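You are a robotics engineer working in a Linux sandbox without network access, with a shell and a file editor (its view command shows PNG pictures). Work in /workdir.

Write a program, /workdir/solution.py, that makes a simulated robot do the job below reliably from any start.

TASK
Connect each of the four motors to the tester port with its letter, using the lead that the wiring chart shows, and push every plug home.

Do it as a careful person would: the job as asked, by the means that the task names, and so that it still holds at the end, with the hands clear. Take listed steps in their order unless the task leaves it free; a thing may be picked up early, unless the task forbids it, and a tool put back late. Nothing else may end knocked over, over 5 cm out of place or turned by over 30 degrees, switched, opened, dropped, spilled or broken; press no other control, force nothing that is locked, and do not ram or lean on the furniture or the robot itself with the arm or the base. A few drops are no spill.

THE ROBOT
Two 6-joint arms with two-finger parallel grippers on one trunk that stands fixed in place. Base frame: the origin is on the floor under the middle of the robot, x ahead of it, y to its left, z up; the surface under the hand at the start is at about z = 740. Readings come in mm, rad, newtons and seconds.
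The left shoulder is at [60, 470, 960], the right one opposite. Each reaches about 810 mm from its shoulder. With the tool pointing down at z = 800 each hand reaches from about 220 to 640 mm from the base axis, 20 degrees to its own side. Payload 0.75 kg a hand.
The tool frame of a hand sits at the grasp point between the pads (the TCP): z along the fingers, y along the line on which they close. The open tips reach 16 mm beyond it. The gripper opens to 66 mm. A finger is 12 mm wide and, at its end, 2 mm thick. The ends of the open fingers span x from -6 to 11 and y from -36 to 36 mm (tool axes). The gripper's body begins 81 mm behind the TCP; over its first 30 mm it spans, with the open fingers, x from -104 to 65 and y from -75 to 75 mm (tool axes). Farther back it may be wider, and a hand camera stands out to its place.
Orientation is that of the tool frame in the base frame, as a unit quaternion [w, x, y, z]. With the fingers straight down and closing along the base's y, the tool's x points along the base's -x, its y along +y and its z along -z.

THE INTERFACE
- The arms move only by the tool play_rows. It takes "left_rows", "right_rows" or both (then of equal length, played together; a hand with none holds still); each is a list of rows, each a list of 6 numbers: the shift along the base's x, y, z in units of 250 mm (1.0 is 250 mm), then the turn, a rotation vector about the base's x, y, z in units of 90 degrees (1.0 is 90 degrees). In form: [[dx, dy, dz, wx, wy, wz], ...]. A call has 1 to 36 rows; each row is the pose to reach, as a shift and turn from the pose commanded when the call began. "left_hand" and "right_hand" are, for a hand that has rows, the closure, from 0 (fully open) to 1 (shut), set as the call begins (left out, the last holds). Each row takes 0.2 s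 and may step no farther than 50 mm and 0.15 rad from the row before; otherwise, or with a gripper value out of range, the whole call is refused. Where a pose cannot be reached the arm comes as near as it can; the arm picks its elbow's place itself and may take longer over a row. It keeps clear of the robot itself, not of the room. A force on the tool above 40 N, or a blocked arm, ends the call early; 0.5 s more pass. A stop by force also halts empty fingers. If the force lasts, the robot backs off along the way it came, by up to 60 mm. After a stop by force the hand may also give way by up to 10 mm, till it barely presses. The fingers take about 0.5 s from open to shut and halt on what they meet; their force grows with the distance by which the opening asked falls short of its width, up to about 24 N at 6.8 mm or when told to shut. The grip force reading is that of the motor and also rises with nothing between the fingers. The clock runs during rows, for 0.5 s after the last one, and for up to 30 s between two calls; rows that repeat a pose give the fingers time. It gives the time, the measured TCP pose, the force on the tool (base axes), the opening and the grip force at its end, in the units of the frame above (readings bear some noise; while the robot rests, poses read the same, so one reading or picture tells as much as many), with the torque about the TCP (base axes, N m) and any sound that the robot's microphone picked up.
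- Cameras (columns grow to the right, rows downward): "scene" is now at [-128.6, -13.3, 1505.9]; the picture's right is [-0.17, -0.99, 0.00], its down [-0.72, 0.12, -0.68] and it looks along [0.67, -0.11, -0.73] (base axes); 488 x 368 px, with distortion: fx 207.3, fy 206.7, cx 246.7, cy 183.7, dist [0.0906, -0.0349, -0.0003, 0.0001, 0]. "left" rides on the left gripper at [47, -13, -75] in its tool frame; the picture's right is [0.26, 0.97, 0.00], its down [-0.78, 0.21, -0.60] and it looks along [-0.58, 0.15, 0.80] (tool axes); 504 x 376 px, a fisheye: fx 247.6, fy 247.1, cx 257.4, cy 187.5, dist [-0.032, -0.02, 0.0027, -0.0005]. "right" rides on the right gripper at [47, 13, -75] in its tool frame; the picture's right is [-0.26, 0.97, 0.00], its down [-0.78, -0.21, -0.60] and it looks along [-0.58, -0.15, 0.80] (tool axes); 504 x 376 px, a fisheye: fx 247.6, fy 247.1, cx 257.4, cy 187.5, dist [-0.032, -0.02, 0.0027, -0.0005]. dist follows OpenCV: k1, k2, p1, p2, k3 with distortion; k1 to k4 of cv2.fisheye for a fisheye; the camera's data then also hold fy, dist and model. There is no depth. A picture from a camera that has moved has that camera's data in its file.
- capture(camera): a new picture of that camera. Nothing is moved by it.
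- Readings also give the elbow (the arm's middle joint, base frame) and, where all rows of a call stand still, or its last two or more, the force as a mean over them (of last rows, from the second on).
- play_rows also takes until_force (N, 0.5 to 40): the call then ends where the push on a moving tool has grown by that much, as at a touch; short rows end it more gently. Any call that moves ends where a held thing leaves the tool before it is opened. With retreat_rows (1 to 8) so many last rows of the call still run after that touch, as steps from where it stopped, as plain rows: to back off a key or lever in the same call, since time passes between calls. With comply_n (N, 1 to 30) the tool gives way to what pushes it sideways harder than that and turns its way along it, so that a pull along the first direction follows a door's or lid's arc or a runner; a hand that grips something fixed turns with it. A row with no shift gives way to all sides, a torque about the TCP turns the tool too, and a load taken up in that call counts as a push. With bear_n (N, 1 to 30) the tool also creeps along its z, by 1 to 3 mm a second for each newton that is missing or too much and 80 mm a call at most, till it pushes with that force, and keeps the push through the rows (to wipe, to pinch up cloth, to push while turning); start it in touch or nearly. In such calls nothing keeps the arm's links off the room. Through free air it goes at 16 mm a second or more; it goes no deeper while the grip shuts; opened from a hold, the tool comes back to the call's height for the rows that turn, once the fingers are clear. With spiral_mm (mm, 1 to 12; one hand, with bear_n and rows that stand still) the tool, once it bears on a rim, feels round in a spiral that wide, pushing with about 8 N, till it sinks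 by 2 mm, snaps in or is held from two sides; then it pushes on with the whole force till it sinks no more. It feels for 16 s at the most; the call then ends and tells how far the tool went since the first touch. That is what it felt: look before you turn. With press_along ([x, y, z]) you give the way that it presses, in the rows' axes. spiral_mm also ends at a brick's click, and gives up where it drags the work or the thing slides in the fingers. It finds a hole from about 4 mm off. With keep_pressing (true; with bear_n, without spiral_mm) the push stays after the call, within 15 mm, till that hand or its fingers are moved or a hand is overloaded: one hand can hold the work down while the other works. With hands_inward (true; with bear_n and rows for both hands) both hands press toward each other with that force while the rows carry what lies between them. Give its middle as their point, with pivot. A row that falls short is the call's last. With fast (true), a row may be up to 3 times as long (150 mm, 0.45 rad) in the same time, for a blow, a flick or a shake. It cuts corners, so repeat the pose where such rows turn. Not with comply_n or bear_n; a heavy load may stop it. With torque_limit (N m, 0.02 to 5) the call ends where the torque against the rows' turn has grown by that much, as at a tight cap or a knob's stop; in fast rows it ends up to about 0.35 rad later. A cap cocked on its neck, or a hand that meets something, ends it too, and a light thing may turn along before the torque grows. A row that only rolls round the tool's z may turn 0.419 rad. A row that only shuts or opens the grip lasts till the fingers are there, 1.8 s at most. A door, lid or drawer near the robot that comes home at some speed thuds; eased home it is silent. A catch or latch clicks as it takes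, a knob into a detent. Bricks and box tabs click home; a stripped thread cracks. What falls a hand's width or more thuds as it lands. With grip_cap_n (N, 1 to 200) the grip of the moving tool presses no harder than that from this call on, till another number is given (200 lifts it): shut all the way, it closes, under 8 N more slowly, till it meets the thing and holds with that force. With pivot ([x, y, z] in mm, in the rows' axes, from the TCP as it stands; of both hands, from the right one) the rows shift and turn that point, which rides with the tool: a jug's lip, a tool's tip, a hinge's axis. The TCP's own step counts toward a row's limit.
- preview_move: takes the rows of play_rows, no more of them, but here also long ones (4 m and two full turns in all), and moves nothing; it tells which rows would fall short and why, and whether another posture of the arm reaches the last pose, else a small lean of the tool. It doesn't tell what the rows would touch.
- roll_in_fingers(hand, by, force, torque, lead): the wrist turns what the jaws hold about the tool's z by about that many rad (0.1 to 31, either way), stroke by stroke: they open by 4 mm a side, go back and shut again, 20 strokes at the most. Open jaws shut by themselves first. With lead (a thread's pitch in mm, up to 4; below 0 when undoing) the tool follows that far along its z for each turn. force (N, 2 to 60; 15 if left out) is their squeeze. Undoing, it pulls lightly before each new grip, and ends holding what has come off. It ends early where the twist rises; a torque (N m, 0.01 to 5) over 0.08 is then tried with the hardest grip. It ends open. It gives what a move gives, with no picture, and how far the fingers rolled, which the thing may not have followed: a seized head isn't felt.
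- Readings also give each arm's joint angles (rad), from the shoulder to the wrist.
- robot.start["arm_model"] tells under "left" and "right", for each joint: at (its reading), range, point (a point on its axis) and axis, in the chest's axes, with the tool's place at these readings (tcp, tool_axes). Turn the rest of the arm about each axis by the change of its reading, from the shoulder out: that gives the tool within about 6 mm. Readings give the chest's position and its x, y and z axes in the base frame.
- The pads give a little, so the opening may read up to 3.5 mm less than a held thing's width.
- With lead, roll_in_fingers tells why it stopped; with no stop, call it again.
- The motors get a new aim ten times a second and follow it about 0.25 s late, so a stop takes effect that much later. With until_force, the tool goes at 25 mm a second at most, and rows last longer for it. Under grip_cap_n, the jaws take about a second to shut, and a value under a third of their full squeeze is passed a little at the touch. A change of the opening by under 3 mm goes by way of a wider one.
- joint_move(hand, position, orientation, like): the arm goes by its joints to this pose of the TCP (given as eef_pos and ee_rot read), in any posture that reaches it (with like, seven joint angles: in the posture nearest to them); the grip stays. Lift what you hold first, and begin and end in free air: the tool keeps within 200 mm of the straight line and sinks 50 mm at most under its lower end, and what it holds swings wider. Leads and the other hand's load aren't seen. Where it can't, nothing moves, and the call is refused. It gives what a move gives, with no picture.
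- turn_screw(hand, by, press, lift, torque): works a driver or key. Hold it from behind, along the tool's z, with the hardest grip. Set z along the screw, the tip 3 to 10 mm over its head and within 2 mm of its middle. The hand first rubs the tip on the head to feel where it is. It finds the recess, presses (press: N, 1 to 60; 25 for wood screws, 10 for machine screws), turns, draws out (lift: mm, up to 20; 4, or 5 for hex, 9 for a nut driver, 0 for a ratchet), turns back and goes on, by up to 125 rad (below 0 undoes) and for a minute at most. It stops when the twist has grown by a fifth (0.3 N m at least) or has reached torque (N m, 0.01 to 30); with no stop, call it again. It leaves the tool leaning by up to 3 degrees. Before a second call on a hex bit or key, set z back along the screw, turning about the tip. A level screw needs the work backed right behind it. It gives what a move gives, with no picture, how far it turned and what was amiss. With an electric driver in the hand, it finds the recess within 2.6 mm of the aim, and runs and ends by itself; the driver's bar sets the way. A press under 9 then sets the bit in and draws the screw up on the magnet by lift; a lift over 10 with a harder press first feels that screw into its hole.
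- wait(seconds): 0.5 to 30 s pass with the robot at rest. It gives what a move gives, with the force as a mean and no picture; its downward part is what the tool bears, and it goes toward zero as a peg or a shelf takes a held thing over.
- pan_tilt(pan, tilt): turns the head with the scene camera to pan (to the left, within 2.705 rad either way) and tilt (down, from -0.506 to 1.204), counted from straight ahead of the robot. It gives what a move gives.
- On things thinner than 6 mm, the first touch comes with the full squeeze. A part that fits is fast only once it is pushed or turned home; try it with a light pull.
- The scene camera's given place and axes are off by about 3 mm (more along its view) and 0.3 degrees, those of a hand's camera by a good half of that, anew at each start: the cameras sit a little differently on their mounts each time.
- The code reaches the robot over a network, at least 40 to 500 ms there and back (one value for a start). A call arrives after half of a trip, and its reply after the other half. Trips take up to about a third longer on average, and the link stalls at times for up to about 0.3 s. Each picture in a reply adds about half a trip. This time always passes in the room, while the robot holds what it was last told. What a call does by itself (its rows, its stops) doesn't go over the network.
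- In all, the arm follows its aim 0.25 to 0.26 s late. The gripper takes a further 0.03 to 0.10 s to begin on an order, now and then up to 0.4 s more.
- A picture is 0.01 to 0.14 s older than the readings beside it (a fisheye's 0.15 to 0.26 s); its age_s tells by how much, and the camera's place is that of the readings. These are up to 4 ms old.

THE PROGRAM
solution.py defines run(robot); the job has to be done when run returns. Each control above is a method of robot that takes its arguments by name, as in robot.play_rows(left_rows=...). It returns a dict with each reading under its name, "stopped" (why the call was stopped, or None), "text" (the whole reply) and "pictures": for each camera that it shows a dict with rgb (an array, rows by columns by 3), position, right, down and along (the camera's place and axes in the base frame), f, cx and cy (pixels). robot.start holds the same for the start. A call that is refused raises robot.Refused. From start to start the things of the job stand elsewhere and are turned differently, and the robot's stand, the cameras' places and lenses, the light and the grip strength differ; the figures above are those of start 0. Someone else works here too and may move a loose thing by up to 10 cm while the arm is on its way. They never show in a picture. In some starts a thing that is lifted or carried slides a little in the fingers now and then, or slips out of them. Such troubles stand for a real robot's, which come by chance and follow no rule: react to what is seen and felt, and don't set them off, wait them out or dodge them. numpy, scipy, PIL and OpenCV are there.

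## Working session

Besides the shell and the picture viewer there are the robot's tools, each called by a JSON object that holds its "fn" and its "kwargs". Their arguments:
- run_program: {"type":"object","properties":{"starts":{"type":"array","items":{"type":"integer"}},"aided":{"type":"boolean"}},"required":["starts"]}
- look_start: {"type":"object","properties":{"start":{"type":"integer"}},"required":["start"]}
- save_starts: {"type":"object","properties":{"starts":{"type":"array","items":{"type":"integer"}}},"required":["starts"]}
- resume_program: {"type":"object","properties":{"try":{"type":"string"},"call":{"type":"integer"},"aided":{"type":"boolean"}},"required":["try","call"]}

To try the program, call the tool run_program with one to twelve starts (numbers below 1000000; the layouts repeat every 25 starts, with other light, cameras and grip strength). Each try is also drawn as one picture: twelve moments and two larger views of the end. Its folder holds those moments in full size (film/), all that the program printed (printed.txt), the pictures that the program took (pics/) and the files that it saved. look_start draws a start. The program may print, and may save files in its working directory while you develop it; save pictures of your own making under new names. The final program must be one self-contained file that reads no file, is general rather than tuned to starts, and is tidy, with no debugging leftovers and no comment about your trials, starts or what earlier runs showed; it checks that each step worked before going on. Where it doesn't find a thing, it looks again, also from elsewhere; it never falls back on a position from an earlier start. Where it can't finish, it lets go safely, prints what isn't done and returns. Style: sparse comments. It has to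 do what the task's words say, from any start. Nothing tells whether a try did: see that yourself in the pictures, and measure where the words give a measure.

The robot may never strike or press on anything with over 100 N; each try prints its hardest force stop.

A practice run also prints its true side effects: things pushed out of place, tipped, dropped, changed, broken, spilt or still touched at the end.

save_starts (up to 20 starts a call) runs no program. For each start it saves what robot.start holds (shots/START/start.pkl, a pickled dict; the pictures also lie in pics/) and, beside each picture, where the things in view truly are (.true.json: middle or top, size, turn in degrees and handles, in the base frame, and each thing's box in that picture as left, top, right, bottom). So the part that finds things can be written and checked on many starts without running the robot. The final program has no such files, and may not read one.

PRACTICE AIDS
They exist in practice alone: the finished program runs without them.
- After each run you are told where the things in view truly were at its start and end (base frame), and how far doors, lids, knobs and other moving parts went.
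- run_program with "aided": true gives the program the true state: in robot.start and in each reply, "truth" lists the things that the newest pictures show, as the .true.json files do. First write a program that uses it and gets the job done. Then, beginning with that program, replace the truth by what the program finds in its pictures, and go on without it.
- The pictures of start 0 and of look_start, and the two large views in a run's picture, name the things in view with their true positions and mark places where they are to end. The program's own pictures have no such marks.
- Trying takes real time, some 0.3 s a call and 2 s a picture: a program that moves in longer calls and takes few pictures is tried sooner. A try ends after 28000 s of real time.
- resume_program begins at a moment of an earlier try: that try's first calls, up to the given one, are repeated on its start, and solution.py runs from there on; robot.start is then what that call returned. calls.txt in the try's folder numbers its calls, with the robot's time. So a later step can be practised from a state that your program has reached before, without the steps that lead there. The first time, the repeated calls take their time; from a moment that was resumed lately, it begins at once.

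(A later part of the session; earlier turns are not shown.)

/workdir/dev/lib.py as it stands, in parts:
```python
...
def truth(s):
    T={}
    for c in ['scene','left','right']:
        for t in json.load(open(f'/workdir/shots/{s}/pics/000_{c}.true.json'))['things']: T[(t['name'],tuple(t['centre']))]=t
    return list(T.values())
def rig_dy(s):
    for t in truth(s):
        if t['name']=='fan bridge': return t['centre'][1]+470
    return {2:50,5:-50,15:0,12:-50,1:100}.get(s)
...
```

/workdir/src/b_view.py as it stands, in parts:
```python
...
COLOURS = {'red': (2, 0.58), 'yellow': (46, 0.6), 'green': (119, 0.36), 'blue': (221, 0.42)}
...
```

```bash
cd /workdir && cat src/e_arm.py dev/dbg.py dev/mk.sh dev/lib.py
```

```text
# Sections through a finger: place along the tool's z, extent in x, thickness.
FINGER = [(16, -2, 7, 2), (-30, -7, 21, 11), (-44, -8, 26, 15), (-50, -9, 32, 19), (-58, -9, 32, 20),
          (-81, -12, 29, 23)]
TIP = np.array([7.0, 0, 16])
DOWN = np.diag([-1.0, 1, -1])


def fingers(opening):
    """Both fingers as convex pieces, in the tool's axes."""
    sections = [corners((x0, opening / 2, z), (x1, opening / 2 + thick, z))[::2] for z, x0, x1, thick in FINGER]
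    return [np.vstack(pair) * [1, side, 1] for pair in zip(sections, sections[1:]) for side in (-1, 1)]


def pointing(place, yaw=0, pitch=0):
    return Pose(place, rot(Z * yaw * DEG) @ rot(-Y * pitch * DEG) @ DOWN)


class Chain:
    """The kinematics of one arm, with its six moving joints."""
    USED = [0, 1, 3, 4, 5, 6]

    def __init__(self, start, side):
        model = start['arm_model'][side]
        chest = Pose(start['chest position'], np.transpose(start['chest axes']))
        self.home = np.array(model['at'])[self.USED]
        self.limits = np.array(model['range'])[self.USED]
        self.points = chest(np.array(model['point'])[self.USED])
        self.axes = np.array([unit(chest.R @ a) for a in np.array(model['axis'])[self.USED]])
        self.tool = chest @ Pose(model['tcp'], squared_up(np.transpose(model['tool_axes'])))
        self.wrist = self.tool.inv()(self.points[4])

    def forward(self, q):
        pose = Pose((0, 0, 0))
        for axis, point, turn in zip(self.axes, self.points, q - self.home):
            R = rot(axis * turn)
            pose = pose @ Pose(point - R @ point, R)
        return pose @ self.tool

    def levers(self, q, point):
        """How each joint moves a point of the tool, in mm per rad."""
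        here = self.forward(q)(point)
        return np.array([self.forward(q + 1e-4 * d)(point) - here for d in np.eye(6)]) / 1e-4

    def inverse(self, pose):
        a, (shoulder, elbow, wrist) = self.axes, self.points[[1, 2, 4]]
        upper, fore, goal = elbow - shoulder, wrist - elbow, pose(self.wrist) - shoulder
        bend = (goal @ goal - upper @ upper - fore @ fore) / (2 * norm(upper) * norm(fore))
        now = angle_about(a[2], upper, fore)
        d0 = angle_about(a[0], wrist - shoulder, goal)
        d2 = np.sign(now) * np.arccos(np.clip(bend, -1, 1)) - now
        R0, R2 = rot(a[0] * d0), rot(a[2] * d2)
        d1 = angle_about(a[1], upper + R2 @ fore, R0.T @ goal)
        rest = (R0 @ rot(a[1] * d1) @ R2).T @ pose.R @ self.tool.R.T
        now = angle_about(a[4], a[3], a[5])
        d4 = np.sign(now) * np.arccos(np.clip(a[3] @ rest @ a[5], -1, 1)) - now
        R4 = rot(a[4] * d4)
        d3 = angle_about(a[3], R4 @ a[5], rest @ a[5])
        d5 = angle_about(a[5], a[4], (rot(a[3] * d3) @ R4).T @ rest @ a[4])
        return (self.home + [d0, d1, d2, d3, d4, d5] + np.pi) % (2 * np.pi) - np.pi

    def margin(self, q):
        """The least room left to a joint limit, a straight elbow or a straight wrist (rad)."""
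        room = np.minimum(q - self.limits[:, 0], self.limits[:, 1] - q).min()
        return min(room, q[2] - 0.35, q[4] - 0.15)


class Arm:
    # Unknowns that pictures of the rig reveal: joint offsets, base shift, camera shift and turn.
    DOUBT = np.r_[0.015, 0.02, 0.025, 0.05, 0.05, 0.05, [4.0] * 3, [1.6] * 3, [0.004] * 3]
    FRICTION = np.array([0.0024, 0.003, 0.005, 0.0025, 0.004, 0.002])
    WEIGHT = np.array([0, 4.1e-5, 2.7e-5, 7e-5, 5e-5, 0])

    def __init__(self, robot, side):
        self.robot, self.side = robot, side
        self.sign = 1 if side == 'left' else -1
        self.chain = Chain(robot.start, side)
        self.error, self.doubt = np.zeros(15), np.diag(self.DOUBT ** 2)
        self.note(robot.start)
        self.commanded, self.aim, self.fixed_at = self.read, self.q, self.q
        self.mount = self.read.inv() @ View(robot.start['pictures'][side]).read

    def note(self, reply):
        w, x, y, z = reply[self.side + '_ee_rot']
        self.read = Pose(reply[self.side + '_eef_pos'], Rotation.from_quat([x, y, z, w]).as_matrix())
        self.q = self.chain.inverse(self.read)
        self.force = np.array(reply[self.side + '_contact_force'], float)
        self.opening = reply[self.side + '_opening']
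        self.reply = reply

    def tool_at(self, q, error=None):
        error = self.error if error is None else error
        return self.chain.forward(q + error[:6]).shifted(error[6:9])

    def camera_at(self, q, error=None):
        error = self.error if error is None else error
        return self.tool_at(q, error) @ self.mount.nudged(error[9:])

    @property
    def pose(self):
        return self.tool_at(self.q)

    def joints_for(self, pose):
        return self.chain.inverse(pose.shifted(-self.error[6:9])) - self.error[:6]

    def look(self):
        view = View(self.robot.capture(camera=self.side)['pictures'][self.side])
        self.read = view.read @ self.mount.inv()
        self.q = self.chain.inverse(self.read)
        view.pose = self.camera_at(self.q)
        view.hide([self.pose(piece) for piece in fingers(self.opening)])
        return view

    def find_tips(self, view):
        """Corrects the camera's place on the hand by where the fingertips appear."""
        eye = self.mount.nudged(self.error[9:])
        shape = cv2.GaussianBlur(1 - np.float32(view.silhouette(fingers(self.opening), pose=eye)), (0, 0), 1.2)
        rim = cv2.GaussianBlur(shape * (1 - shape), (0, 0), 1.5) > 0.01
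        tips, seen = [], []
        for tip in (TIP + Y * self.opening / 2, TIP - Y * self.opening / 2):
            uv = view.project(tip, eye)
            low, high = np.int32(uv) - 24, np.int32(uv) + 24
            scores = correlate(np.sqrt(cut(view.grey, low - 14, high + 14)) * 20, cut(shape, low, high),
                               cut(rim, low, high) > 0)
            if best := summit(scores, 0.85):
                tips.append(tip)
                seen.append(uv + best[0])
        if len(tips) < 2:
            return False

        def misses(change):
            return (view.project(tips, self.mount.nudged((self.error + change)[9:])) - seen) / 0.5
        change, self.doubt = robust_fit(misses, np.zeros(15), self.doubt)
        self.error = self.error + change
        view.pose = self.camera_at(self.q)
        return True

    def fix(self, view, rig, rough=False):
        """Corrects the arm's model, and with it the view's pose, by the rig's marks."""
        travel = np.abs(self.q - self.fixed_at)
        doubt = self.doubt + np.diag(np.r_[0.002 ** 2 + 0.008 ** 2 * np.minimum(travel, 1), np.zeros(9)])
        change, seen = np.zeros(15), []
        for reach, least in ((None, None), (4, 0.8), (2, 0.87)):
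            if reach is None:
                seen = rig.search(view, *((45, (-6, -3, 0, 3, 6)) if rough else (12, (0,))))
            else:
                seen = rig.sightings(view, reach, least)
            if len(seen) < (4 if rough else 2):
                view.pose = self.camera_at(self.q)
                return []
            points = np.array([mark.pose.p for mark, _, _ in seen])
            uv, sigma = np.array([s[1] for s in seen]), np.array([[s[2]] for s in seen])

            def misses(change):
                return (view.project(points, self.camera_at(self.q, self.error + change)) - uv) / sigma
            change, left = robust_fit(misses, change, doubt)
            view.pose = self.camera_at(self.q, self.error + change)
        agreeing = [s[0] for s, miss in zip(seen, misses(change)) if norm(miss) < 4]
        self.error, self.doubt, self.fixed_at = self.error + change, left, self.q
        return agreeing

    def lead(self, q, way=0):
        """How far each joint has to be aimed off its goal, against weight and friction."""
        sag = self.WEIGHT * self.chain.levers(q, (0, 0, -100))[:, 2]
        return sag + way * (self.FRICTION + 0.6 * np.abs(sag))

    def sync(self):
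        """Sets the commanded pose, which rows count from, to a known one."""
        self.aim = self.q + self.lead(self.q)
        pose = self.chain.forward(self.aim)
        x, y, z, w = Rotation.from_matrix(pose.R).as_quat()
        self.note(self.robot.joint_move(hand=self.side, position=pose.p.tolist(), orientation=[w, x, y, z],
                                        like=list(self.reply[self.side + '_joint angles'])))
        self.commanded = pose

    def play(self, aims, closure=None, **options):
        """Plays rows that aim the joints at these angles; returns why it stopped, if it did."""
        poses = [self.chain.forward(q) for q in aims]
        scale = np.repeat([250, np.pi / 2], 3)
        options[self.side + '_rows'] = [(pose.minus(self.commanded) / scale).tolist() for pose in poses]
        if closure is not None:
            options[self.side + '_hand'] = float(closure)
        self.note(self.robot.play_rows(**options))
        stopped = self.reply['stopped']
        self.commanded = self.read if stopped else poses[-1]
        self.aim = self.chain.inverse(self.commanded)
        return stopped

    def spaced(self, a, b, pace):
        """Joint angles from a to b, close enough together for rows."""
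        move = self.chain.forward(b).minus(self.chain.forward(a))
        count = int(max(norm(move[:3]) / pace, norm(move[3:]) / 0.11, np.abs(b - a).max() / 0.16)) + 1
        if count == 1:
            return [b]
        stops = np.linspace(a, b, count + 1)
        return [q for c, d in zip(stops, stops[1:]) for q in self.spaced(c, d, 1.15 * pace if pace < 38 else pace)]

    def follow(self, path, pace=30, **options):
        """Goes through joint angles; returns why it stopped, if it did."""
        aims, way, last = [self.aim], np.zeros(6), self.q
        for q in [q for a, b in zip([self.q] + path, path) for q in self.spaced(a, b, pace)]:
            moving = np.abs(q - last) > 0.0007
            way, last = np.where(moving, np.sign(q - last), way), np.where(moving, q, last)
            aims += self.spaced(aims[-1], q + self.lead(q, 0.9 * way), 48)
        for i in range(1, len(aims), 36):
            if stopped := self.play(aims[i:i + 36], **options):
                return stopped
        return None

    def line(self, *goals):
        """Joint angles along straight lines of the tool."""
        path, start = [], self.pose
        for goal in goals:
            move = goal.minus(start)
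            count = int(max(norm(move[:3]) / 30, norm(move[3:]) / 0.1)) + 1
            path += [self.joints_for(start.nudged(move * (i + 1) / count)) for i in range(count)]
            start = goal
        return path

    def move(self, *goals, **options):
        return self.follow(self.line(*goals), **options)

    def approach(self, goal, run_up, within):
        """Comes to the goal along a line, and does so again if friction has left the tool off it."""
        shift = np.zeros(3)
        for _ in range(3):
            self.move(goal.shifted(shift + run_up))
            self.move(goal.shifted(shift), pace=6)
            miss = goal.p - self.pose.p
            if norm(miss - unit(run_up) * (miss @ unit(run_up))) < within:
                break
            shift += 0.8 * miss

    def sweep(self, start, goal, arch):
        """Joint angles that turn the wrist evenly while the tool follows an arch to the goal."""
        end, origin = self.joints_for(goal), self.tool_at(start).p
        count = int(max(norm(goal.p - origin) / 40, np.abs(end - start).max() / 0.25)) + 2
        path, bend = [], np.zeros(6)
        for t in np.arange(1, count) / count:
            point = origin + t * (goal.p - origin) + np.sin(np.pi * t) * arch
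            for _ in range(4):
                q = start + t * (end - start) + bend
                J = self.chain.levers(q, (0, 0, 0))[:3]
                bend[:3] += np.linalg.solve(J @ J.T + 900 * np.eye(3), J @ (point - self.tool_at(q).p))
            path.append(start + t * (end - start) + bend)
        return path + [end]

    def grip(self, closure, rows=3, **options):
        return self.play([self.aim] * rows, closure, **options)


import pickle, time
np.set_printoptions(suppress=True, linewidth=170, precision=2)
LOG = []
class Spy:
    def __init__(s, robot):
        s._r = robot; s.start = robot.start; s.Refused = robot.Refused; s.truth = robot.start.get('truth'); s.n = 0
        LOG.append(('start', {}, robot.start))
    def __getattr__(s, name):
        def call(**kw):
            r = getattr(s._r, name)(**kw); s.n += 1
            if r.get('truth') is not None: s.truth = r['truth']
            LOG.append((name, kw, r))
            return r
        return call
def dump():
    pickle.dump(LOG, open('log.pkl', 'wb'))
def std_rig(dy):
    r = Rig(Pose((541.7, -11 + dy, 740)))
    for i in range(4): r.name(('port', i), 'XYZE'[i]); r.name(('motor', i), 'YXEZ'[i])
    return r
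DOWN = np.diag([-1.0, 1, -1])
def T(p, yaw=0, pitch=0, roll=0):
    return Pose(p, rot(Z * yaw * DEG) @ rot(-Y * pitch * DEG) @ DOWN @ rot(Z * roll * DEG))
def run(robot):
    try:
        exp(Spy(robot))
    finally:
        dump()
import sys, types
_m = sys.modules['solmod'] = types.ModuleType('solmod')
for _k, _c in list(globals().items()):
    if isinstance(_c, type) and _c.__module__ == __name__: _c.__module__ = 'solmod'; setattr(_m, _k, _c)
def state(*objs):
    return [{k: v for k, v in o.__dict__.items() if k != 'robot'} for o in objs]
SAVED = {}
def keep(robot, *objs):
    SAVED[robot.n] = pickle.dumps(state(*objs)); pickle.dump(SAVED, open('state.pkl', 'wb')); print('kept', robot.n)
def restore(robot, run, n, *classes):
    out = []
    for c, d in zip(classes, pickle.loads(pickle.load(open(f'/workdir/runs/{run}/state.pkl', 'rb'))[n])):
        o = c.__new__(c); o.__dict__.update(d); o.robot = robot; out.append(o)
    robot.n = n
    return out
def fix(robot, A, rig, rough=False):
    v = A.look(); v.balance(rig.mat); p = A.pose; s = A.fix(v, rig, rough); d = A.pose.minus(p)
    print(robot.n, 'fix', len(s), d[:3], d[3:] / DEG); return v
def mv(robot, A, g, within=None, **k):
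    st = A.move(g, **k); d = A.pose.minus(g); print(robot.n, 'mv', st, d[:3], d[3:] / DEG, A.force)
    if within:
        n = robot.n; A.settle(g, within); d = A.pose.minus(g); print(robot.n, '  settle', robot.n - n, d[:3], d[3:] / DEG, A.force)
    return st
def true_plugs(robot, colour):
    return [Pose(t['centre'], rot(Z * (t['yaw'] + 90) * DEG)) for t in robot.truth if t['name'] == colour + ' motor plug']
def hold(theta):
    R = rot(-Y * theta * DEG) @ DOWN
    corner = R @ [7, 0, 16]
    return Pose([-3.5 - corner[0], 0, -4 - corner[2]], R)
def extra(r):
    known = ('time_s', 'left_', 'right_', 'chest', 'head pan', 'left joints', 'right joints')
    return [l for l in r['text'].split('\n') if l and not l.startswith(known)]
def tp(robot, colour):
    return [(t['centre'], t['yaw'], t['tilt']) for t in robot.truth if t['name'] == colour + ' motor plug']
#!/bin/bash
# usage: mk.sh [exp file]
cd /workdir; cat src/[a-y]_*.py > solution.py
if [ -n "$1" ]; then cat dev/dbg.py $1 >> solution.py; else cat src/z_*.py >> solution.py; fi
python3 -m py_compile solution.py && wc -l solution.py
import glob,pickle,json,time,sys
for _f in sorted(glob.glob('/workdir/src/[a-y]_*.py')): exec(compile(open(_f).read(),_f,'exec'))
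np.set_printoptions(suppress=True,linewidth=170,precision=2)
def start(s): return pickle.load(open(f'/workdir/shots/{s}/start.pkl','rb'))
def truth(s):
    T={}
    for c in ['scene','left','right']:
        for t in json.load(open(f'/workdir/shots/{s}/pics/000_{c}.true.json'))['things']: T[(t['name'],tuple(t['centre']))]=t
    return list(T.values())
def rig_dy(s):
    for t in truth(s):
        if t['name']=='fan bridge': return t['centre'][1]+470
    return {2:50,5:-50,15:0,12:-50,1:100}.get(s)
def std_rig(dy):
    r=Rig(Pose((541.7,-11+dy,740)))
    for i in range(4): r.name(('port',i),'XYZE'[i]); r.name(('motor',i),'YXEZ'[i])
    return r
def draw_plug(im,view,pose,k=1,col=(255,0,255),off=(0,0)):
    for B in (corners(BODY_LOW,BODY_HIGH),NOSE,BOOT):
        uv=((view.project(pose(B))-off+.5)*k-.5)
        cv2.polylines(im,[cv2.convexHull(np.int32(uv*8))],True,col,1,cv2.LINE_AA,3)
DOWN = np.diag([-1.0, 1, -1])
def hold(theta):
    R = rot(-Y * theta * DEG) @ DOWN
    corner = R @ [7, 0, 16]
    return Pose([-3.5 - corner[0], 0, -4 - corner[2]], R)
def crop(v,c,half=50,k=6,gamma=0.6):
    off=np.int32(c)-half; im=cut(np.float32(255*(v.rgb/255)**gamma),off,off+2*half)
    return np.ascontiguousarray(np.uint8(np.clip(cv2.resize(im,None,fx=k,fy=k,interpolation=cv2.INTER_CUBIC),0,255))[...,::-1]),off
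```

```bash
cd /workdir && cat dev/e3.py dev/e5.py dev/mont.py; ls runs; ls shots/0 shots/0/pics; cat shots/0/pics/000_scene.true.json | head -c 3000
```

```text
def exp(robot):
    rig = std_rig(0); L = Arm(robot, 'left'); R = Arm(robot, 'right'); L.sync(); R.sync()
    plug = max(true_plugs(robot, 'red'), key=lambda p: p.p[1])
    mv(robot, R, T([320, -400, 1000]))
    mv(robot, L, T([440, 50, 860], 10, 25), closure=0.6); fix(robot, L, rig, True)
    mv(robot, L, T([420, 170, 830], 0, 35), 0.5); fix(robot, L, rig)
    G = hold(35); g = plug @ G; print(g.p)
    for back in (60, 25):
        mv(robot, L, (g @ Pose(-back * Z * 0.5)).shifted(back * Z * 0.5), 0.5); v = fix(robot, L, rig)
        f = find_plugs(v, 'red', plug.p[:2] - 40, plug.p[:2] + 40); print([(s, p.minus(plug)) for s, p in f])
        p, n = fit_plug(v, 'red', f[0][1], (5, 5, 1, 2, 2, 8)); print(n, p.minus(plug))
    g = Pose([*f[0][1].p[:2], 747], plug.R) @ G
    mv(robot, L, g.shifted(10 * Z), 0.5); mv(robot, L, g, 0.7); L.look()
    keep(robot, L, R)
    L.grip(1.0, 4); print(L.opening, L.reply['left_grasp_force'], L.reply['text']); L.look()
    mv(robot, L, g.shifted(50 * Z)); L.look()
    m = rig.mouth(('motor', 1))
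    mv(robot, L, m @ Pose((-16 - 40, 0, 10)) @ G); fix(robot, L, rig)
    mv(robot, L, m @ Pose((-16 - 8, 0, 0)) @ G, 0.5); fix(robot, L, rig)
    robot.capture(camera='scene')
    keep(robot, L, R)
def exp(robot):
    L, R = restore(robot, '013_start0', 59, Arm, Arm); rig = std_rig(0)
    def sw(A, g, arch=0, **k):
        st = A.follow(A.sweep(A.q, g, Z * arch), **k); d = A.pose.minus(g); print(robot.n, 'sw', st, d[:3], d[3:] / DEG, A.q)
    sw(L, T([270, 300, 1070], -15)); v = fix(robot, L, rig)
    for c in COLOURS: print(c, [(round(s, 2), p.p, round(np.arctan2(p.R[1, 0], p.R[0, 0]) / DEG)) for s, p in find_plugs(v, c, (200, -420), (530, 400))], tp(robot, c))
    plug = min(true_plugs(robot, 'red'), key=lambda p: p.p[1]); G = hold(40)
    sw(R, T([270, -300, 1070], 15)); v = fix(robot, R, rig, True)
    for c in COLOURS: print(c, [(round(s, 2), p.p, round(np.arctan2(p.R[1, 0], p.R[0, 0]) / DEG)) for s, p in find_plugs(v, c, (200, -420), (530, 400))], tp(robot, c))
    plug = max(true_plugs(robot, 'blue'), key=lambda p: p.p[1]); G = hold(36)
    g = plug @ G
    sw(L, (g @ Pose(-20 * Z)).shifted(25 * Z), closure=0.6); v = fix(robot, L, rig)
    f = find_plugs(v, 'blue', plug.p[:2] - 40, plug.p[:2] + 40); print([(s, p.minus(plug)) for s, p in f])
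    p, n = fit_plug(v, 'blue', f[0][1], (5, 5, 1.5, 1, 1, 8)); print(n, p.minus(plug))
    g = p @ G; L.approach(g, 14 * Z, 1.5); print(robot.n, L.pose.minus(g), L.force)
    L.grip(1, 4); print(L.opening); mv(robot, L, g.shifted(60 * Z)); L.look()
    m = rig.mouth(('port', 1))
    sw(L, m @ Pose(-50 * X) @ G, 30); v = fix(robot, L, rig); robot.capture(camera='scene'); R.look()
    keep(robot, L, R)
    for back in (12, 6):
        p, n = fit_plug(v, 'blue', L.pose @ G.inv(), (3, 2, 3, 2, 6, 3)); H = p.inv() @ L.pose; print(n, H.minus(G)[:3], H.minus(G)[3:] / DEG, p.p, tp(robot, 'blue'))
        mv(robot, L, m @ TOUCHING @ Pose(-back * X) @ H); v = fix(robot, L, rig)
    p, n = fit_plug(v, 'blue', L.pose @ G.inv(), (3, 2, 3, 2, 6, 3)); H = p.inv() @ L.pose; print(n, H.minus(G)[:3], H.minus(G)[3:] / DEG, p.p, tp(robot, 'blue'))
    g = m @ TOUCHING @ Pose(-2 * X) @ H; L.approach(g, 8 * Z, 1.0); print(robot.n, L.pose.minus(g), L.force); L.look(); print(tp(robot, 'blue'))
    keep(robot, L, R)
    L.play([L.aim] * 3, bear_n=15, spiral_mm=4, press_along=[0, 0, -1]); print(L.reply['time_s'], extra(L.reply)); L.look(); print(tp(robot, 'blue'))
    L.grip(0.62); mv(robot, L, L.pose @ Pose(-45 * Z)); fix(robot, L, rig); print(tp(robot, 'blue'))
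    keep(robot, L, R)
    sw(L, T([270, 300, 1070], -15)); L.look(); robot.capture(camera='scene'); R.look()
    keep(robot, L, R)
import sys, cv2, numpy as np
def mont(files, out, cols=3, sc=1.0, flip=True, labels=None):
    ims=[]
    for i,f in enumerate(files):
        im = cv2.imread(f) if isinstance(f,str) else np.ascontiguousarray(f[...,::-1])
        if flip and (not isinstance(f,str) or 'scene' not in f): im=np.ascontiguousarray(im[::-1,::-1])
        if ims or sc!=1:
            sz = (ims[0].shape[1],ims[0].shape[0]) if ims else (int(im.shape[1]*sc),int(im.shape[0]*sc))
            im=cv2.resize(im,sz,interpolation=cv2.INTER_CUBIC)
        lab = labels[i] if labels else (f.split('/')[-1][:-4] if isinstance(f,str) else str(i))
        cv2.putText(im,lab,(4,16),0,0.5,(0,255,255),1)
        ims.append(im)
    while len(ims)%cols: ims.append(np.zeros_like(ims[0]))
    cv2.imwrite(out,np.vstack([np.hstack(ims[i:i+cols]) for i in range(0,len(ims),cols)]))
if __name__=='__main__':
    mont(sys.argv[4:],sys.argv[1],int(sys.argv[2]),float(sys.argv[3]))
002_start1
003_start0
004_start0
005_start0
006_start0
007_start0
007_start3
008_start0
009_start0
009_start3
010_start0
011_start0
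012_start0
013_start0
014_start0
shots/0:
pics
start.pkl

shots/0/pics:
000_left.json
000_left.png
000_left.true.json
000_right.json
000_right.png
000_right.true.json
000_scene.json
000_scene.png
000_scene.true.json
{"time_s": 0.0, "things": [{"name": "blue motor lead", "centre": [275.0, 10.0, 743.0], "corners": [[260.0, 179.0, 746.0], [290.0, -160.0, 746.0], [290.0, -160.0, 746.0], [260.0, 179.0, 746.0]], "top_z": 746.0, "box": [180, 231, 265, 252]}, {"name": "blue motor plug", "centre": [258.0, 201.0, 746.0], "size": [17.0, 12.0, 32.0], "yaw": 5.0, "tilt": 90, "foot_top_z": [740.0, 752.0], "box": [170, 250, 180, 257]}, {"name": "blue motor plug", "centre": [292.0, -182.0, 746.0], "size": [17.0, 12.0, 32.0], "yaw": -175.0, "tilt": 90, "foot_top_z": [740.0, 752.0], "box": [265, 228, 274, 234]}, {"name": "red motor lead", "centre": [359.0, 33.0, 743.0], "corners": [[344.0, -136.0, 746.0], [344.0, -136.0, 746.0], [374.0, 202.0, 746.0], [374.0, 202.0, 746.0]], "top_z": 746.0, "box": [176, 221, 256, 227]}, {"name": "red motor plug", "centre": [376.0, 224.0, 746.0], "size": [17.0, 12.0, 32.0], "yaw": -5.0, "tilt": 90, "foot_top_z": [740.0, 752.0], "box": [166, 224, 176, 230]}, {"name": "red motor plug", "centre": [342.0, -158.0, 746.0], "size": [17.0, 12.0, 32.0], "yaw": 175.0, "tilt": 90, "foot_top_z": [740.0, 752.0], "box": [256, 218, 266, 224]}, {"name": "yellow motor lead", "centre": [394.0, -132.0, 743.0], "corners": [[371.0, 36.0, 746.0], [417.0, -300.0, 746.0], [417.0, -300.0, 746.0], [371.0, 36.0, 746.0]], "top_z": 746.0, "box": [217, 203, 289, 222]}, {"name": "yellow motor plug", "centre": [368.0, 58.0, 746.0], "size": [17.0, 12.0, 32.0], "yaw": 8.0, "tilt": 90, "foot_top_z": [740.0, 752.0], "box": [207, 220, 217, 226]}, {"name": "yellow motor plug", "centre": [420.0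, -322.0, 746.0], "size": [17.0, 12.0, 32.0], "yaw": -172.0, "tilt": 90, "foot_top_z": [740.0, 752.0], "box": [289, 199, 297, 205]}, {"name": "green motor lead", "centre": [447.0, -46.0, 744.0], "corners": [[390.0, -206.0, 747.0], [390.0, -206.0, 747.0], [494.0, 117.0, 746.0], [494.0, 117.0, 746.0]], "top_z": 748.0, "box": [198, 201, 270, 211]}, {"name": "green motor plug", "centre": [499.0, 138.0, 746.0], "size": [17.0, 12.0, 32.0], "yaw": -14.0, "tilt": 90, "foot_top_z": [740.0, 752.0], "box": [189, 199, 198, 203]}, {"name": "green motor plug", "centre": [382.0, -226.0, 746.0], "size": [17.0, 12.0, 32.0], "yaw": 156.0, "tilt": 88, "foot_top_z": [740.0, 753.0], "box": [270, 208, 279, 214]}, {"name": "control board", "centre": [455.0, -435.0, 750.0], "size": [150.0, 110.0, 19.0], "yaw": -93.0, "tilt": 0, "foot_top_z": [740.0, 759.0], "box": [295, 184, 333, 204]}, {"name": "fan bridge", "centre": [305.0, -470.0, 750.0], "size": [188.0, 46.0, 21.0], "yaw": -87.0, "tilt": 0, "foot_top_z": [740.0, 761.0], "box": [314, 212, 357, 225]}, {"name": "wiring chart", "centre": [720.0, -5.0, 873.0], "size": [420.0, 193.0, 265.0], "yaw": -96.0, "tilt": 0, "foot_top_z": [740.0, 1005.0], "box": [169, 116, 260, 181]}, {"name": "towel tray", "centre": [440.0, 455.0, 752.0], "size": [215.0, 265.0, 25.0], "yaw": -90.0, "tilt": 0, "foot_top_z": [740.0, 765.0], "box": [69, 193, 146, 257]}]}
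```

View /workdir/start0/pics/000_scene.png

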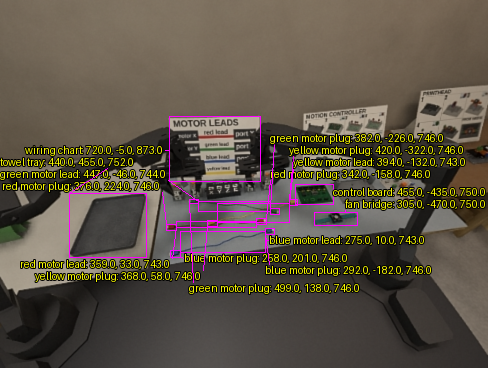

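```bash
cd /workdir && ls runs/014_start0/pics runs/013_start0/pics | head -100; cat runs/014_start0/printed.txt | cut -c1-400
```

```text
runs/013_start0/pics:
057_left.json
057_left.png
059_left.json
059_left.png
062_left.json
062_left.png
065_left.json
065_left.png
069_left.json
069_left.png
071_left.json
071_left.png

runs/014_start0/pics:
072_left.json
072_left.png
075_left.json
075_left.png
078_right.json
078_right.png
081_left.json
081_left.png
087_left.json
087_left.png
091_left.json
091_left.png
092_scene.json
092_scene.png
093_right.json
093_right.png
095_left.json
095_left.png
097_left.json
097_left.png
100_left.json
100_left.png
103_left.json
103_left.png
106_left.json
106_left.png
109_left.json
109_left.png
110_scene.json
110_scene.png
111_right.json
111_right.png
60 sw None [-0.21  0.3   0.25] [-0.05  0.02  0.02] [ 0.67 -0.31  1.86  0.02  1.58  0.36]
61 fix 3 [ 0.52  1.13 -0.42] [ 0.19 -0.14  0.27]
red [(0.91, array([ 344. , -180.5,  746. ]), -90), (0.89, array([533.22,  99.34, 746.  ]), 0), (0.42, array([359.91,  22.63, 746.  ]), 116)] [([504.0, 117.0, 779.0], -88.0, 89), ([343.0, -176.0, 746.0], -178.0, 90)]
yellow [(0.92, array([364.21,  56.87, 746.  ]), 116), (0.7, array([374.5 , -62.75, 746.  ]), 116)] [([368.0, 58.0, 746.0], 7.0, 90), ([420.0, -322.0, 746.0], -172.0, 90)]
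green [(0.92, array([500.88, 138.64, 746.  ]), 79)] [([499.0, 138.0, 746.0], -14.0, 90), ([382.0, -226.0, 746.0], 156.0, 88)]
blue [(0.94, array([257.87, 200.17, 746.  ]), 94), (0.89, array([ 292.31, -184.49,  746.  ]), -86), (0.39, array([265.43, 157.04, 746.  ]), -75), (0.37, array([268.28, 139.01, 746.  ]), -75)] [([258.0, 201.0, 746.0], 5.0, 90), ([292.0, -182.0, 746.0], -175.0, 90)]
62 sw None [0.53 0.4  0.1 ] [-0.14  0.21  0.06] [ 0.68 -0.29  1.84  0.    1.59  0.42]
63 fix 0 [0. 0. 0.] [0. 0. 0.]
red [(0.93, array([ 310.53, -150.34,  746.  ]), -86), (0.43, array([323.93,  35.93, 746.  ]), -109), (0.38, array([ 309.28, -103.22,  746.  ]), 90), (0.35, array([360.73, 116.55, 746.  ]), -109)] [([504.0, 117.0, 779.0], -88.0, 89), ([343.0, -176.0, 746.0], -178.0, 90)]
yellow [(0.95, array([ 384.55, -298.47,  746.  ]), -83), (0.93, array([335.14, 108.42, 746.  ]), 101), (0.54, array([ 431.7 , -408.89,  746.  ]), 165), (0.5, array([ 437.65, -358.84,  746.  ]), 165), (0.45, array([ 433.62, -384.34,  746.  ]), 161)] [([368.0, 58.0, 746.0], 7.0, 90), ([420.0, -322.0, 746.0], -172.0, 90)]
green [(0.92, array([ 348.59, -202.13,  746.  ]), -112), (0.73, array([ 430.08, -337.76,  746.  ]), 90), (0.7, array([ 456.29, -343.15,  746.  ]), 8), (0.65, array([ 379.16, -339.65,  746.  ]), 75), (0.6, array([ 369.26, -401.41,  746.  ]), 180)] [([499.0, 138.0, 746.0], -14.0, 90), ([382.0, -226.0, 746.0], 156.0, 88)]
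blue [(0.95, array([ 258.89, -156.24,  746.  ]), -82)] [([258.0, 201.0, 746.0], 5.0, 90), ([292.0, -182.0, 746.0], -175.0, 90)]
64 sw None [-0.87  1.32  0.21] [-0.02 -0.05  0.06] [ 1.09  0.65  1.66 -0.2   1.42  2.79]
65 fix 0 [0. 0. 0.] [0. 0. 0.]
[(0.9221422076225281, array([ 1.68, -1.81,  0.  ,  0.  ,  0.  , -0.02])), (0.5521934032440186, array([  7.59, -23.26,   0.  ,  -0.  ,  -0.  ,  -2.78]))]
78 [ 1.06 -0.76 -0.69 -0.01 -0.    0.  ]
67 [-0.55  1.21  0.55 -0.    0.   -0.  ] [-2.2  4.4  2.8]
16.0
69 mv None [-1.25 -0.49 -2.26] [0.36 0.4  0.31] [-0.4  0.2 -3.9]
72 sw None [-0.5   0.12  0.63] [-0.23  0.14  0.03] [ 0.98  0.97  1.04 -1.07  0.84 -1.56]
73 fix 0 [0. 0. 0.] [0. 0. 0.]
kept 75
77 [0.5  0.76 0.31] [ 1.43 -0.13 -1.46] [541.2    8.45 826.24] [([540.0, 7.0, 827.0], 91.0, 2), ([304.0, -66.0, 747.0], 134.0, 90)]
76 mv None [0.26 0.16 0.2 ] [-0.2  -0.08  0.24] [-5.5  7.1  2.2]
77 fix 0 [0. 0. 0.] [0. 0. 0.]
75 [0.6  0.57 0.49] [ 2.03  0.49 -1.52] [541.65   7.57 802.76] [([540.0, 7.0, 803.0], 89.0, 1), ([305.0, -67.0, 748.0], 134.0, 90)]
78 mv None [ 0.2  -0.54 -0.09] [-0.06  0.08  0.15] [ 1.4 -2.2  1.9]
79 fix 0 [0. 0. 0.] [0. 0. 0.]
77 [0.88 0.77 0.19] [ 1.6  -0.09 -1.61] [541.51   7.   796.26] [([540.0, 6.0, 796.0], 89.0, 0), ([305.0, -67.0, 749.0], 134.0, 90)]
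81 [ 0.41 -0.84  1.15  0.    0.   -0.  ] [-0.1 -1.6  1.2]
[([540.0, 6.0, 793.0], 89.0, 1), ([305.0, -67.0, 749.0], 134.0, 90)]
kept 82
119.4 ['the left tool went since the first touch: [-1.2, 3.0, -8.5]', 'heard: snap', 'stops so far: 1, the hardest at 43 N', 'stopped in row 3 (left hand): it sank and bears again, or is held from two sides; the commanded pose is now the measured one']
[([540.0, 9.0, 784.0], 89.0, 2), ([305.0, -68.0, 749.0], 135.0, 90)]
86 mv None [ 0.96 -5.26 12.92] [-0.8  -0.68 -0.7 ] [ 5.8 -8.3 -4.6]
87 fix 6 [ 1.33 -2.24 -0.64] [-0.27  0.19 -0.1 ]
[([540.0, 9.0, 784.0], 90.0, 1), ([305.0, -68.0, 749.0], 135.0, 90)]
kept 87
88 sw None [ 2.61 -4.68 15.66] [0.93 0.29 0.61] [ 0.69 -0.28  1.79  0.02  1.65  0.37]
kept 91
```

```bash
cd /workdir && cat > dev/lay.py <<'EOF'
exec(open('/workdir/dev/lib.py').read())
for s in range(20):
    dy=rig_dy(s); T=truth(s)
    print('start',s,'dy',dy)
    for c in COLOURS:
        ps=sorted([t for t in T if t['name']==c+' motor plug'],key=lambda t:-t['centre'][1])
        print('   ',c.ljust(7),[(int(t['centre'][0]),int(t['centre'][1]),int(t['centre'][2]),int((t['yaw']+90+180)%360-180)) for t in ps])
EOF
python3 dev/lay.py
```

```text
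start 0 dy 0.0
    red     [(376, 224, 746, 85), (342, -158, 746, -95)]
    yellow  [(368, 58, 746, 98), (420, -322, 746, -82)]
    green   [(499, 138, 746, 76), (382, -226, 746, -114)]
    blue    [(258, 201, 746, 95), (292, -182, 746, -85)]
start 1 dy 100.0
    red     [(349, 322, 746, 88), (337, -62, 746, -92)]
    yellow  [(391, 239, 746, 93), (472, -132, 746, -86)]
    green   [(469, 297, 746, 96), (484, -86, 746, -88)]
    blue    [(458, 232, 746, 75), (357, -138, 746, -106)]
start 2 dy 50
    red     [(280, 240, 746, 102), (358, -136, 746, -78)]
    yellow  [(383, 111, 746, 98), (439, -269, 746, -82)]
    green   [(452, 172, 746, 90), (449, -212, 746, -90)]
    blue    [(242, 273, 746, 96), (282, -109, 746, -84)]
start 3 dy 0.0
    red     [(448, 145, 746, 94), (464, -238, 746, -92)]
    yellow  [(303, 180, 746, 103), (390, -194, 746, -77)]
    green   [(488, 217, 746, 86), (429, -161, 746, -96)]
    blue    [(297, 56, 746, 88), (246, -324, 746, -101)]
start 4 dy 0.0
    red     [(349, 224, 746, 90), (349, -160, 746, -90)]
    yellow  [(418, 80, 746, 76), (360, -299, 746, -96)]
    green   [(368, 151, 746, 94), (425, -228, 746, -84)]
    blue    [(364, 43, 746, 71), (239, -320, 746, -109)]
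start 5 dy -50
    red     [(326, 207, 746, 95), (348, -176, 746, -88)]
    yellow  [(388, 118, 746, 85), (354, -264, 746, -96)]
    green   [(479, 105, 746, 81), (418, -274, 746, -99)]
    blue    [(259, 190, 746, 90), (262, -194, 746, -90)]
start 6 dy 0.0
    red     [(470, 81, 746, 91), (472, -303, 746, -89)]
    yellow  [(458, 136, 746, 84), (441, -247, 746, -93)]
    green   [(496, 165, 746, 88), (484, -218, 746, -94)]
    blue    [(313, 139, 746, 92), (323, -245, 746, -88)]
start 7 dy -50.0
    red     [(362, 193, 746, 91), (370, -191, 746, -89)]
    yellow  [(408, 82, 746, 89), (400, -302, 746, -91)]
    green   [(443, 163, 746, 100), (507, -216, 746, -80)]
    blue    [(308, 194, 746, 89), (301, -190, 746, -91)]
start 8 dy 50.0
    red     [(296, 271, 746, 99), (354, -108, 746, -81)]
    yellow  [(409, 168, 746, 105), (506, -203, 746, -72)]
    green   [(452, 249, 746, 96), (492, -133, 746, -81)]
    blue    [(244, 126, 746, 101), (318, -250, 746, -79)]
start 9 dy -100.0
    red     [(321, 205, 746, 104), (484, -139, 750, -55)]
    yellow  [(487, 23, 746, 88), (474, -361, 746, -91)]
    green   [(435, 96, 746, 97), (513, -277, 746, -66)]
    blue    [(275, 11, 746, 96), (314, -371, 746, -84)]
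start 10 dy 0.0
    red     [(340, 85, 746, 92), (356, -299, 746, -88)]
    yellow  [(393, 82, 746, 107), (509, -284, 746, -72)]
    green   [(508, 239, 746, 86), (490, -144, 746, -89)]
    blue    [(297, 183, 746, 89), (287, -201, 746, -91)]
start 11 dy 100.0
    red     [(338, 191, 746, 56), (283, -164, 746, -67)]
    yellow  [(473, 242, 746, 88), (436, -139, 746, -95)]
    green   [(401, 301, 746, 96), (487, -72, 746, -81)]
    blue    [(282, 227, 746, 91), (352, -149, 746, -80)]
start 12 dy -50
    red     [(316, 98, 746, 89), (308, -285, 746, -91)]
    yellow  [(377, 89, 746, 89), (417, -289, 746, -91)]
    green   [(425, 139, 746, 105), (337, -220, 746, -118)]
    blue    [(270, 184, 746, 95), (261, -196, 746, -104)]
start 13 dy -100.0
    red     [(259, 29, 746, 84), (336, -340, 746, -80)]
    yellow  [(422, 21, 746, 79), (384, -361, 746, -95)]
    green   [(357, 103, 746, 87), (470, -256, 746, -67)]
    blue    [(306, -7, 746, 87), (270, -388, 746, -97)]
start 14 dy -50.0
    red     [(464, 103, 746, 88), (461, -280, 746, -90)]
    yellow  [(376, 31, 746, 96), (414, -351, 746, -84)]
    green   [(507, 188, 746, 84), (439, -188, 746, -109)]
    blue    [(319, 109, 746, 94), (343, -274, 746, -86)]
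start 15 dy 0
    red     [(460, 128, 746, 87), (459, -253, 746, -94)]
    yellow  [(500, 118, 746, 80), (407, -253, 746, -97)]
    green   [(407, 232, 746, 92), (417, -152, 749, -90)]
    blue    [(265, 60, 746, 96), (306, -322, 746, -84)]
start 16 dy 50.0
    red     [(340, 218, 746, 80), (274, -160, 746, -100)]
    yellow  [(468, 189, 746, 73), (358, -179, 746, -107)]
    green   [(489, 291, 746, 88), (475, -93, 746, -92)]
    blue    [(279, 241, 746, 82), (225, -139, 746, -98)]
start 17 dy 0.0
    red     [(341, 202, 746, 100), (223, -131, 746, -137)]
    yellow  [(383, 101, 746, 100), (459, -274, 746, -84)]
    green   [(476, 132, 746, 83), (401, -244, 746, -104)]
    blue    [(262, 54, 746, 104), (310, -324, 746, -89)]
start 18 dy 50.0
    red     [(372, 167, 746, 94), (437, -211, 746, -76)]
    yellow  [(322, 247, 746, 102), (398, -129, 746, -78)]
    green   [(483, 189, 746, 88), (473, -195, 746, -92)]
    blue    [(307, 153, 746, 96), (346, -229, 746, -84)]
start 19 dy 0.0
    red     [(380, 234, 746, 82), (329, -147, 746, -98)]
    yellow  [(468, 65, 746, 78), (442, -317, 746, -92)]
    green   [(429, 181, 746, 93), (492, -196, 746, -83)]
    blue    [(305, 176, 746, 89), (296, -208, 746, -91)]
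```

```bash
cd /workdir && P=runs/014_start0/pics; python3 dev/mont.py v/m.png 3 1.0 $P/075_left.png $P/081_left.png $P/091_left.png $P/092_scene.png $P/093_right.png $P/100_left.png $P/106_left.png $P/109_left.png $P/110_scene.png
```

```text
(no output)
```

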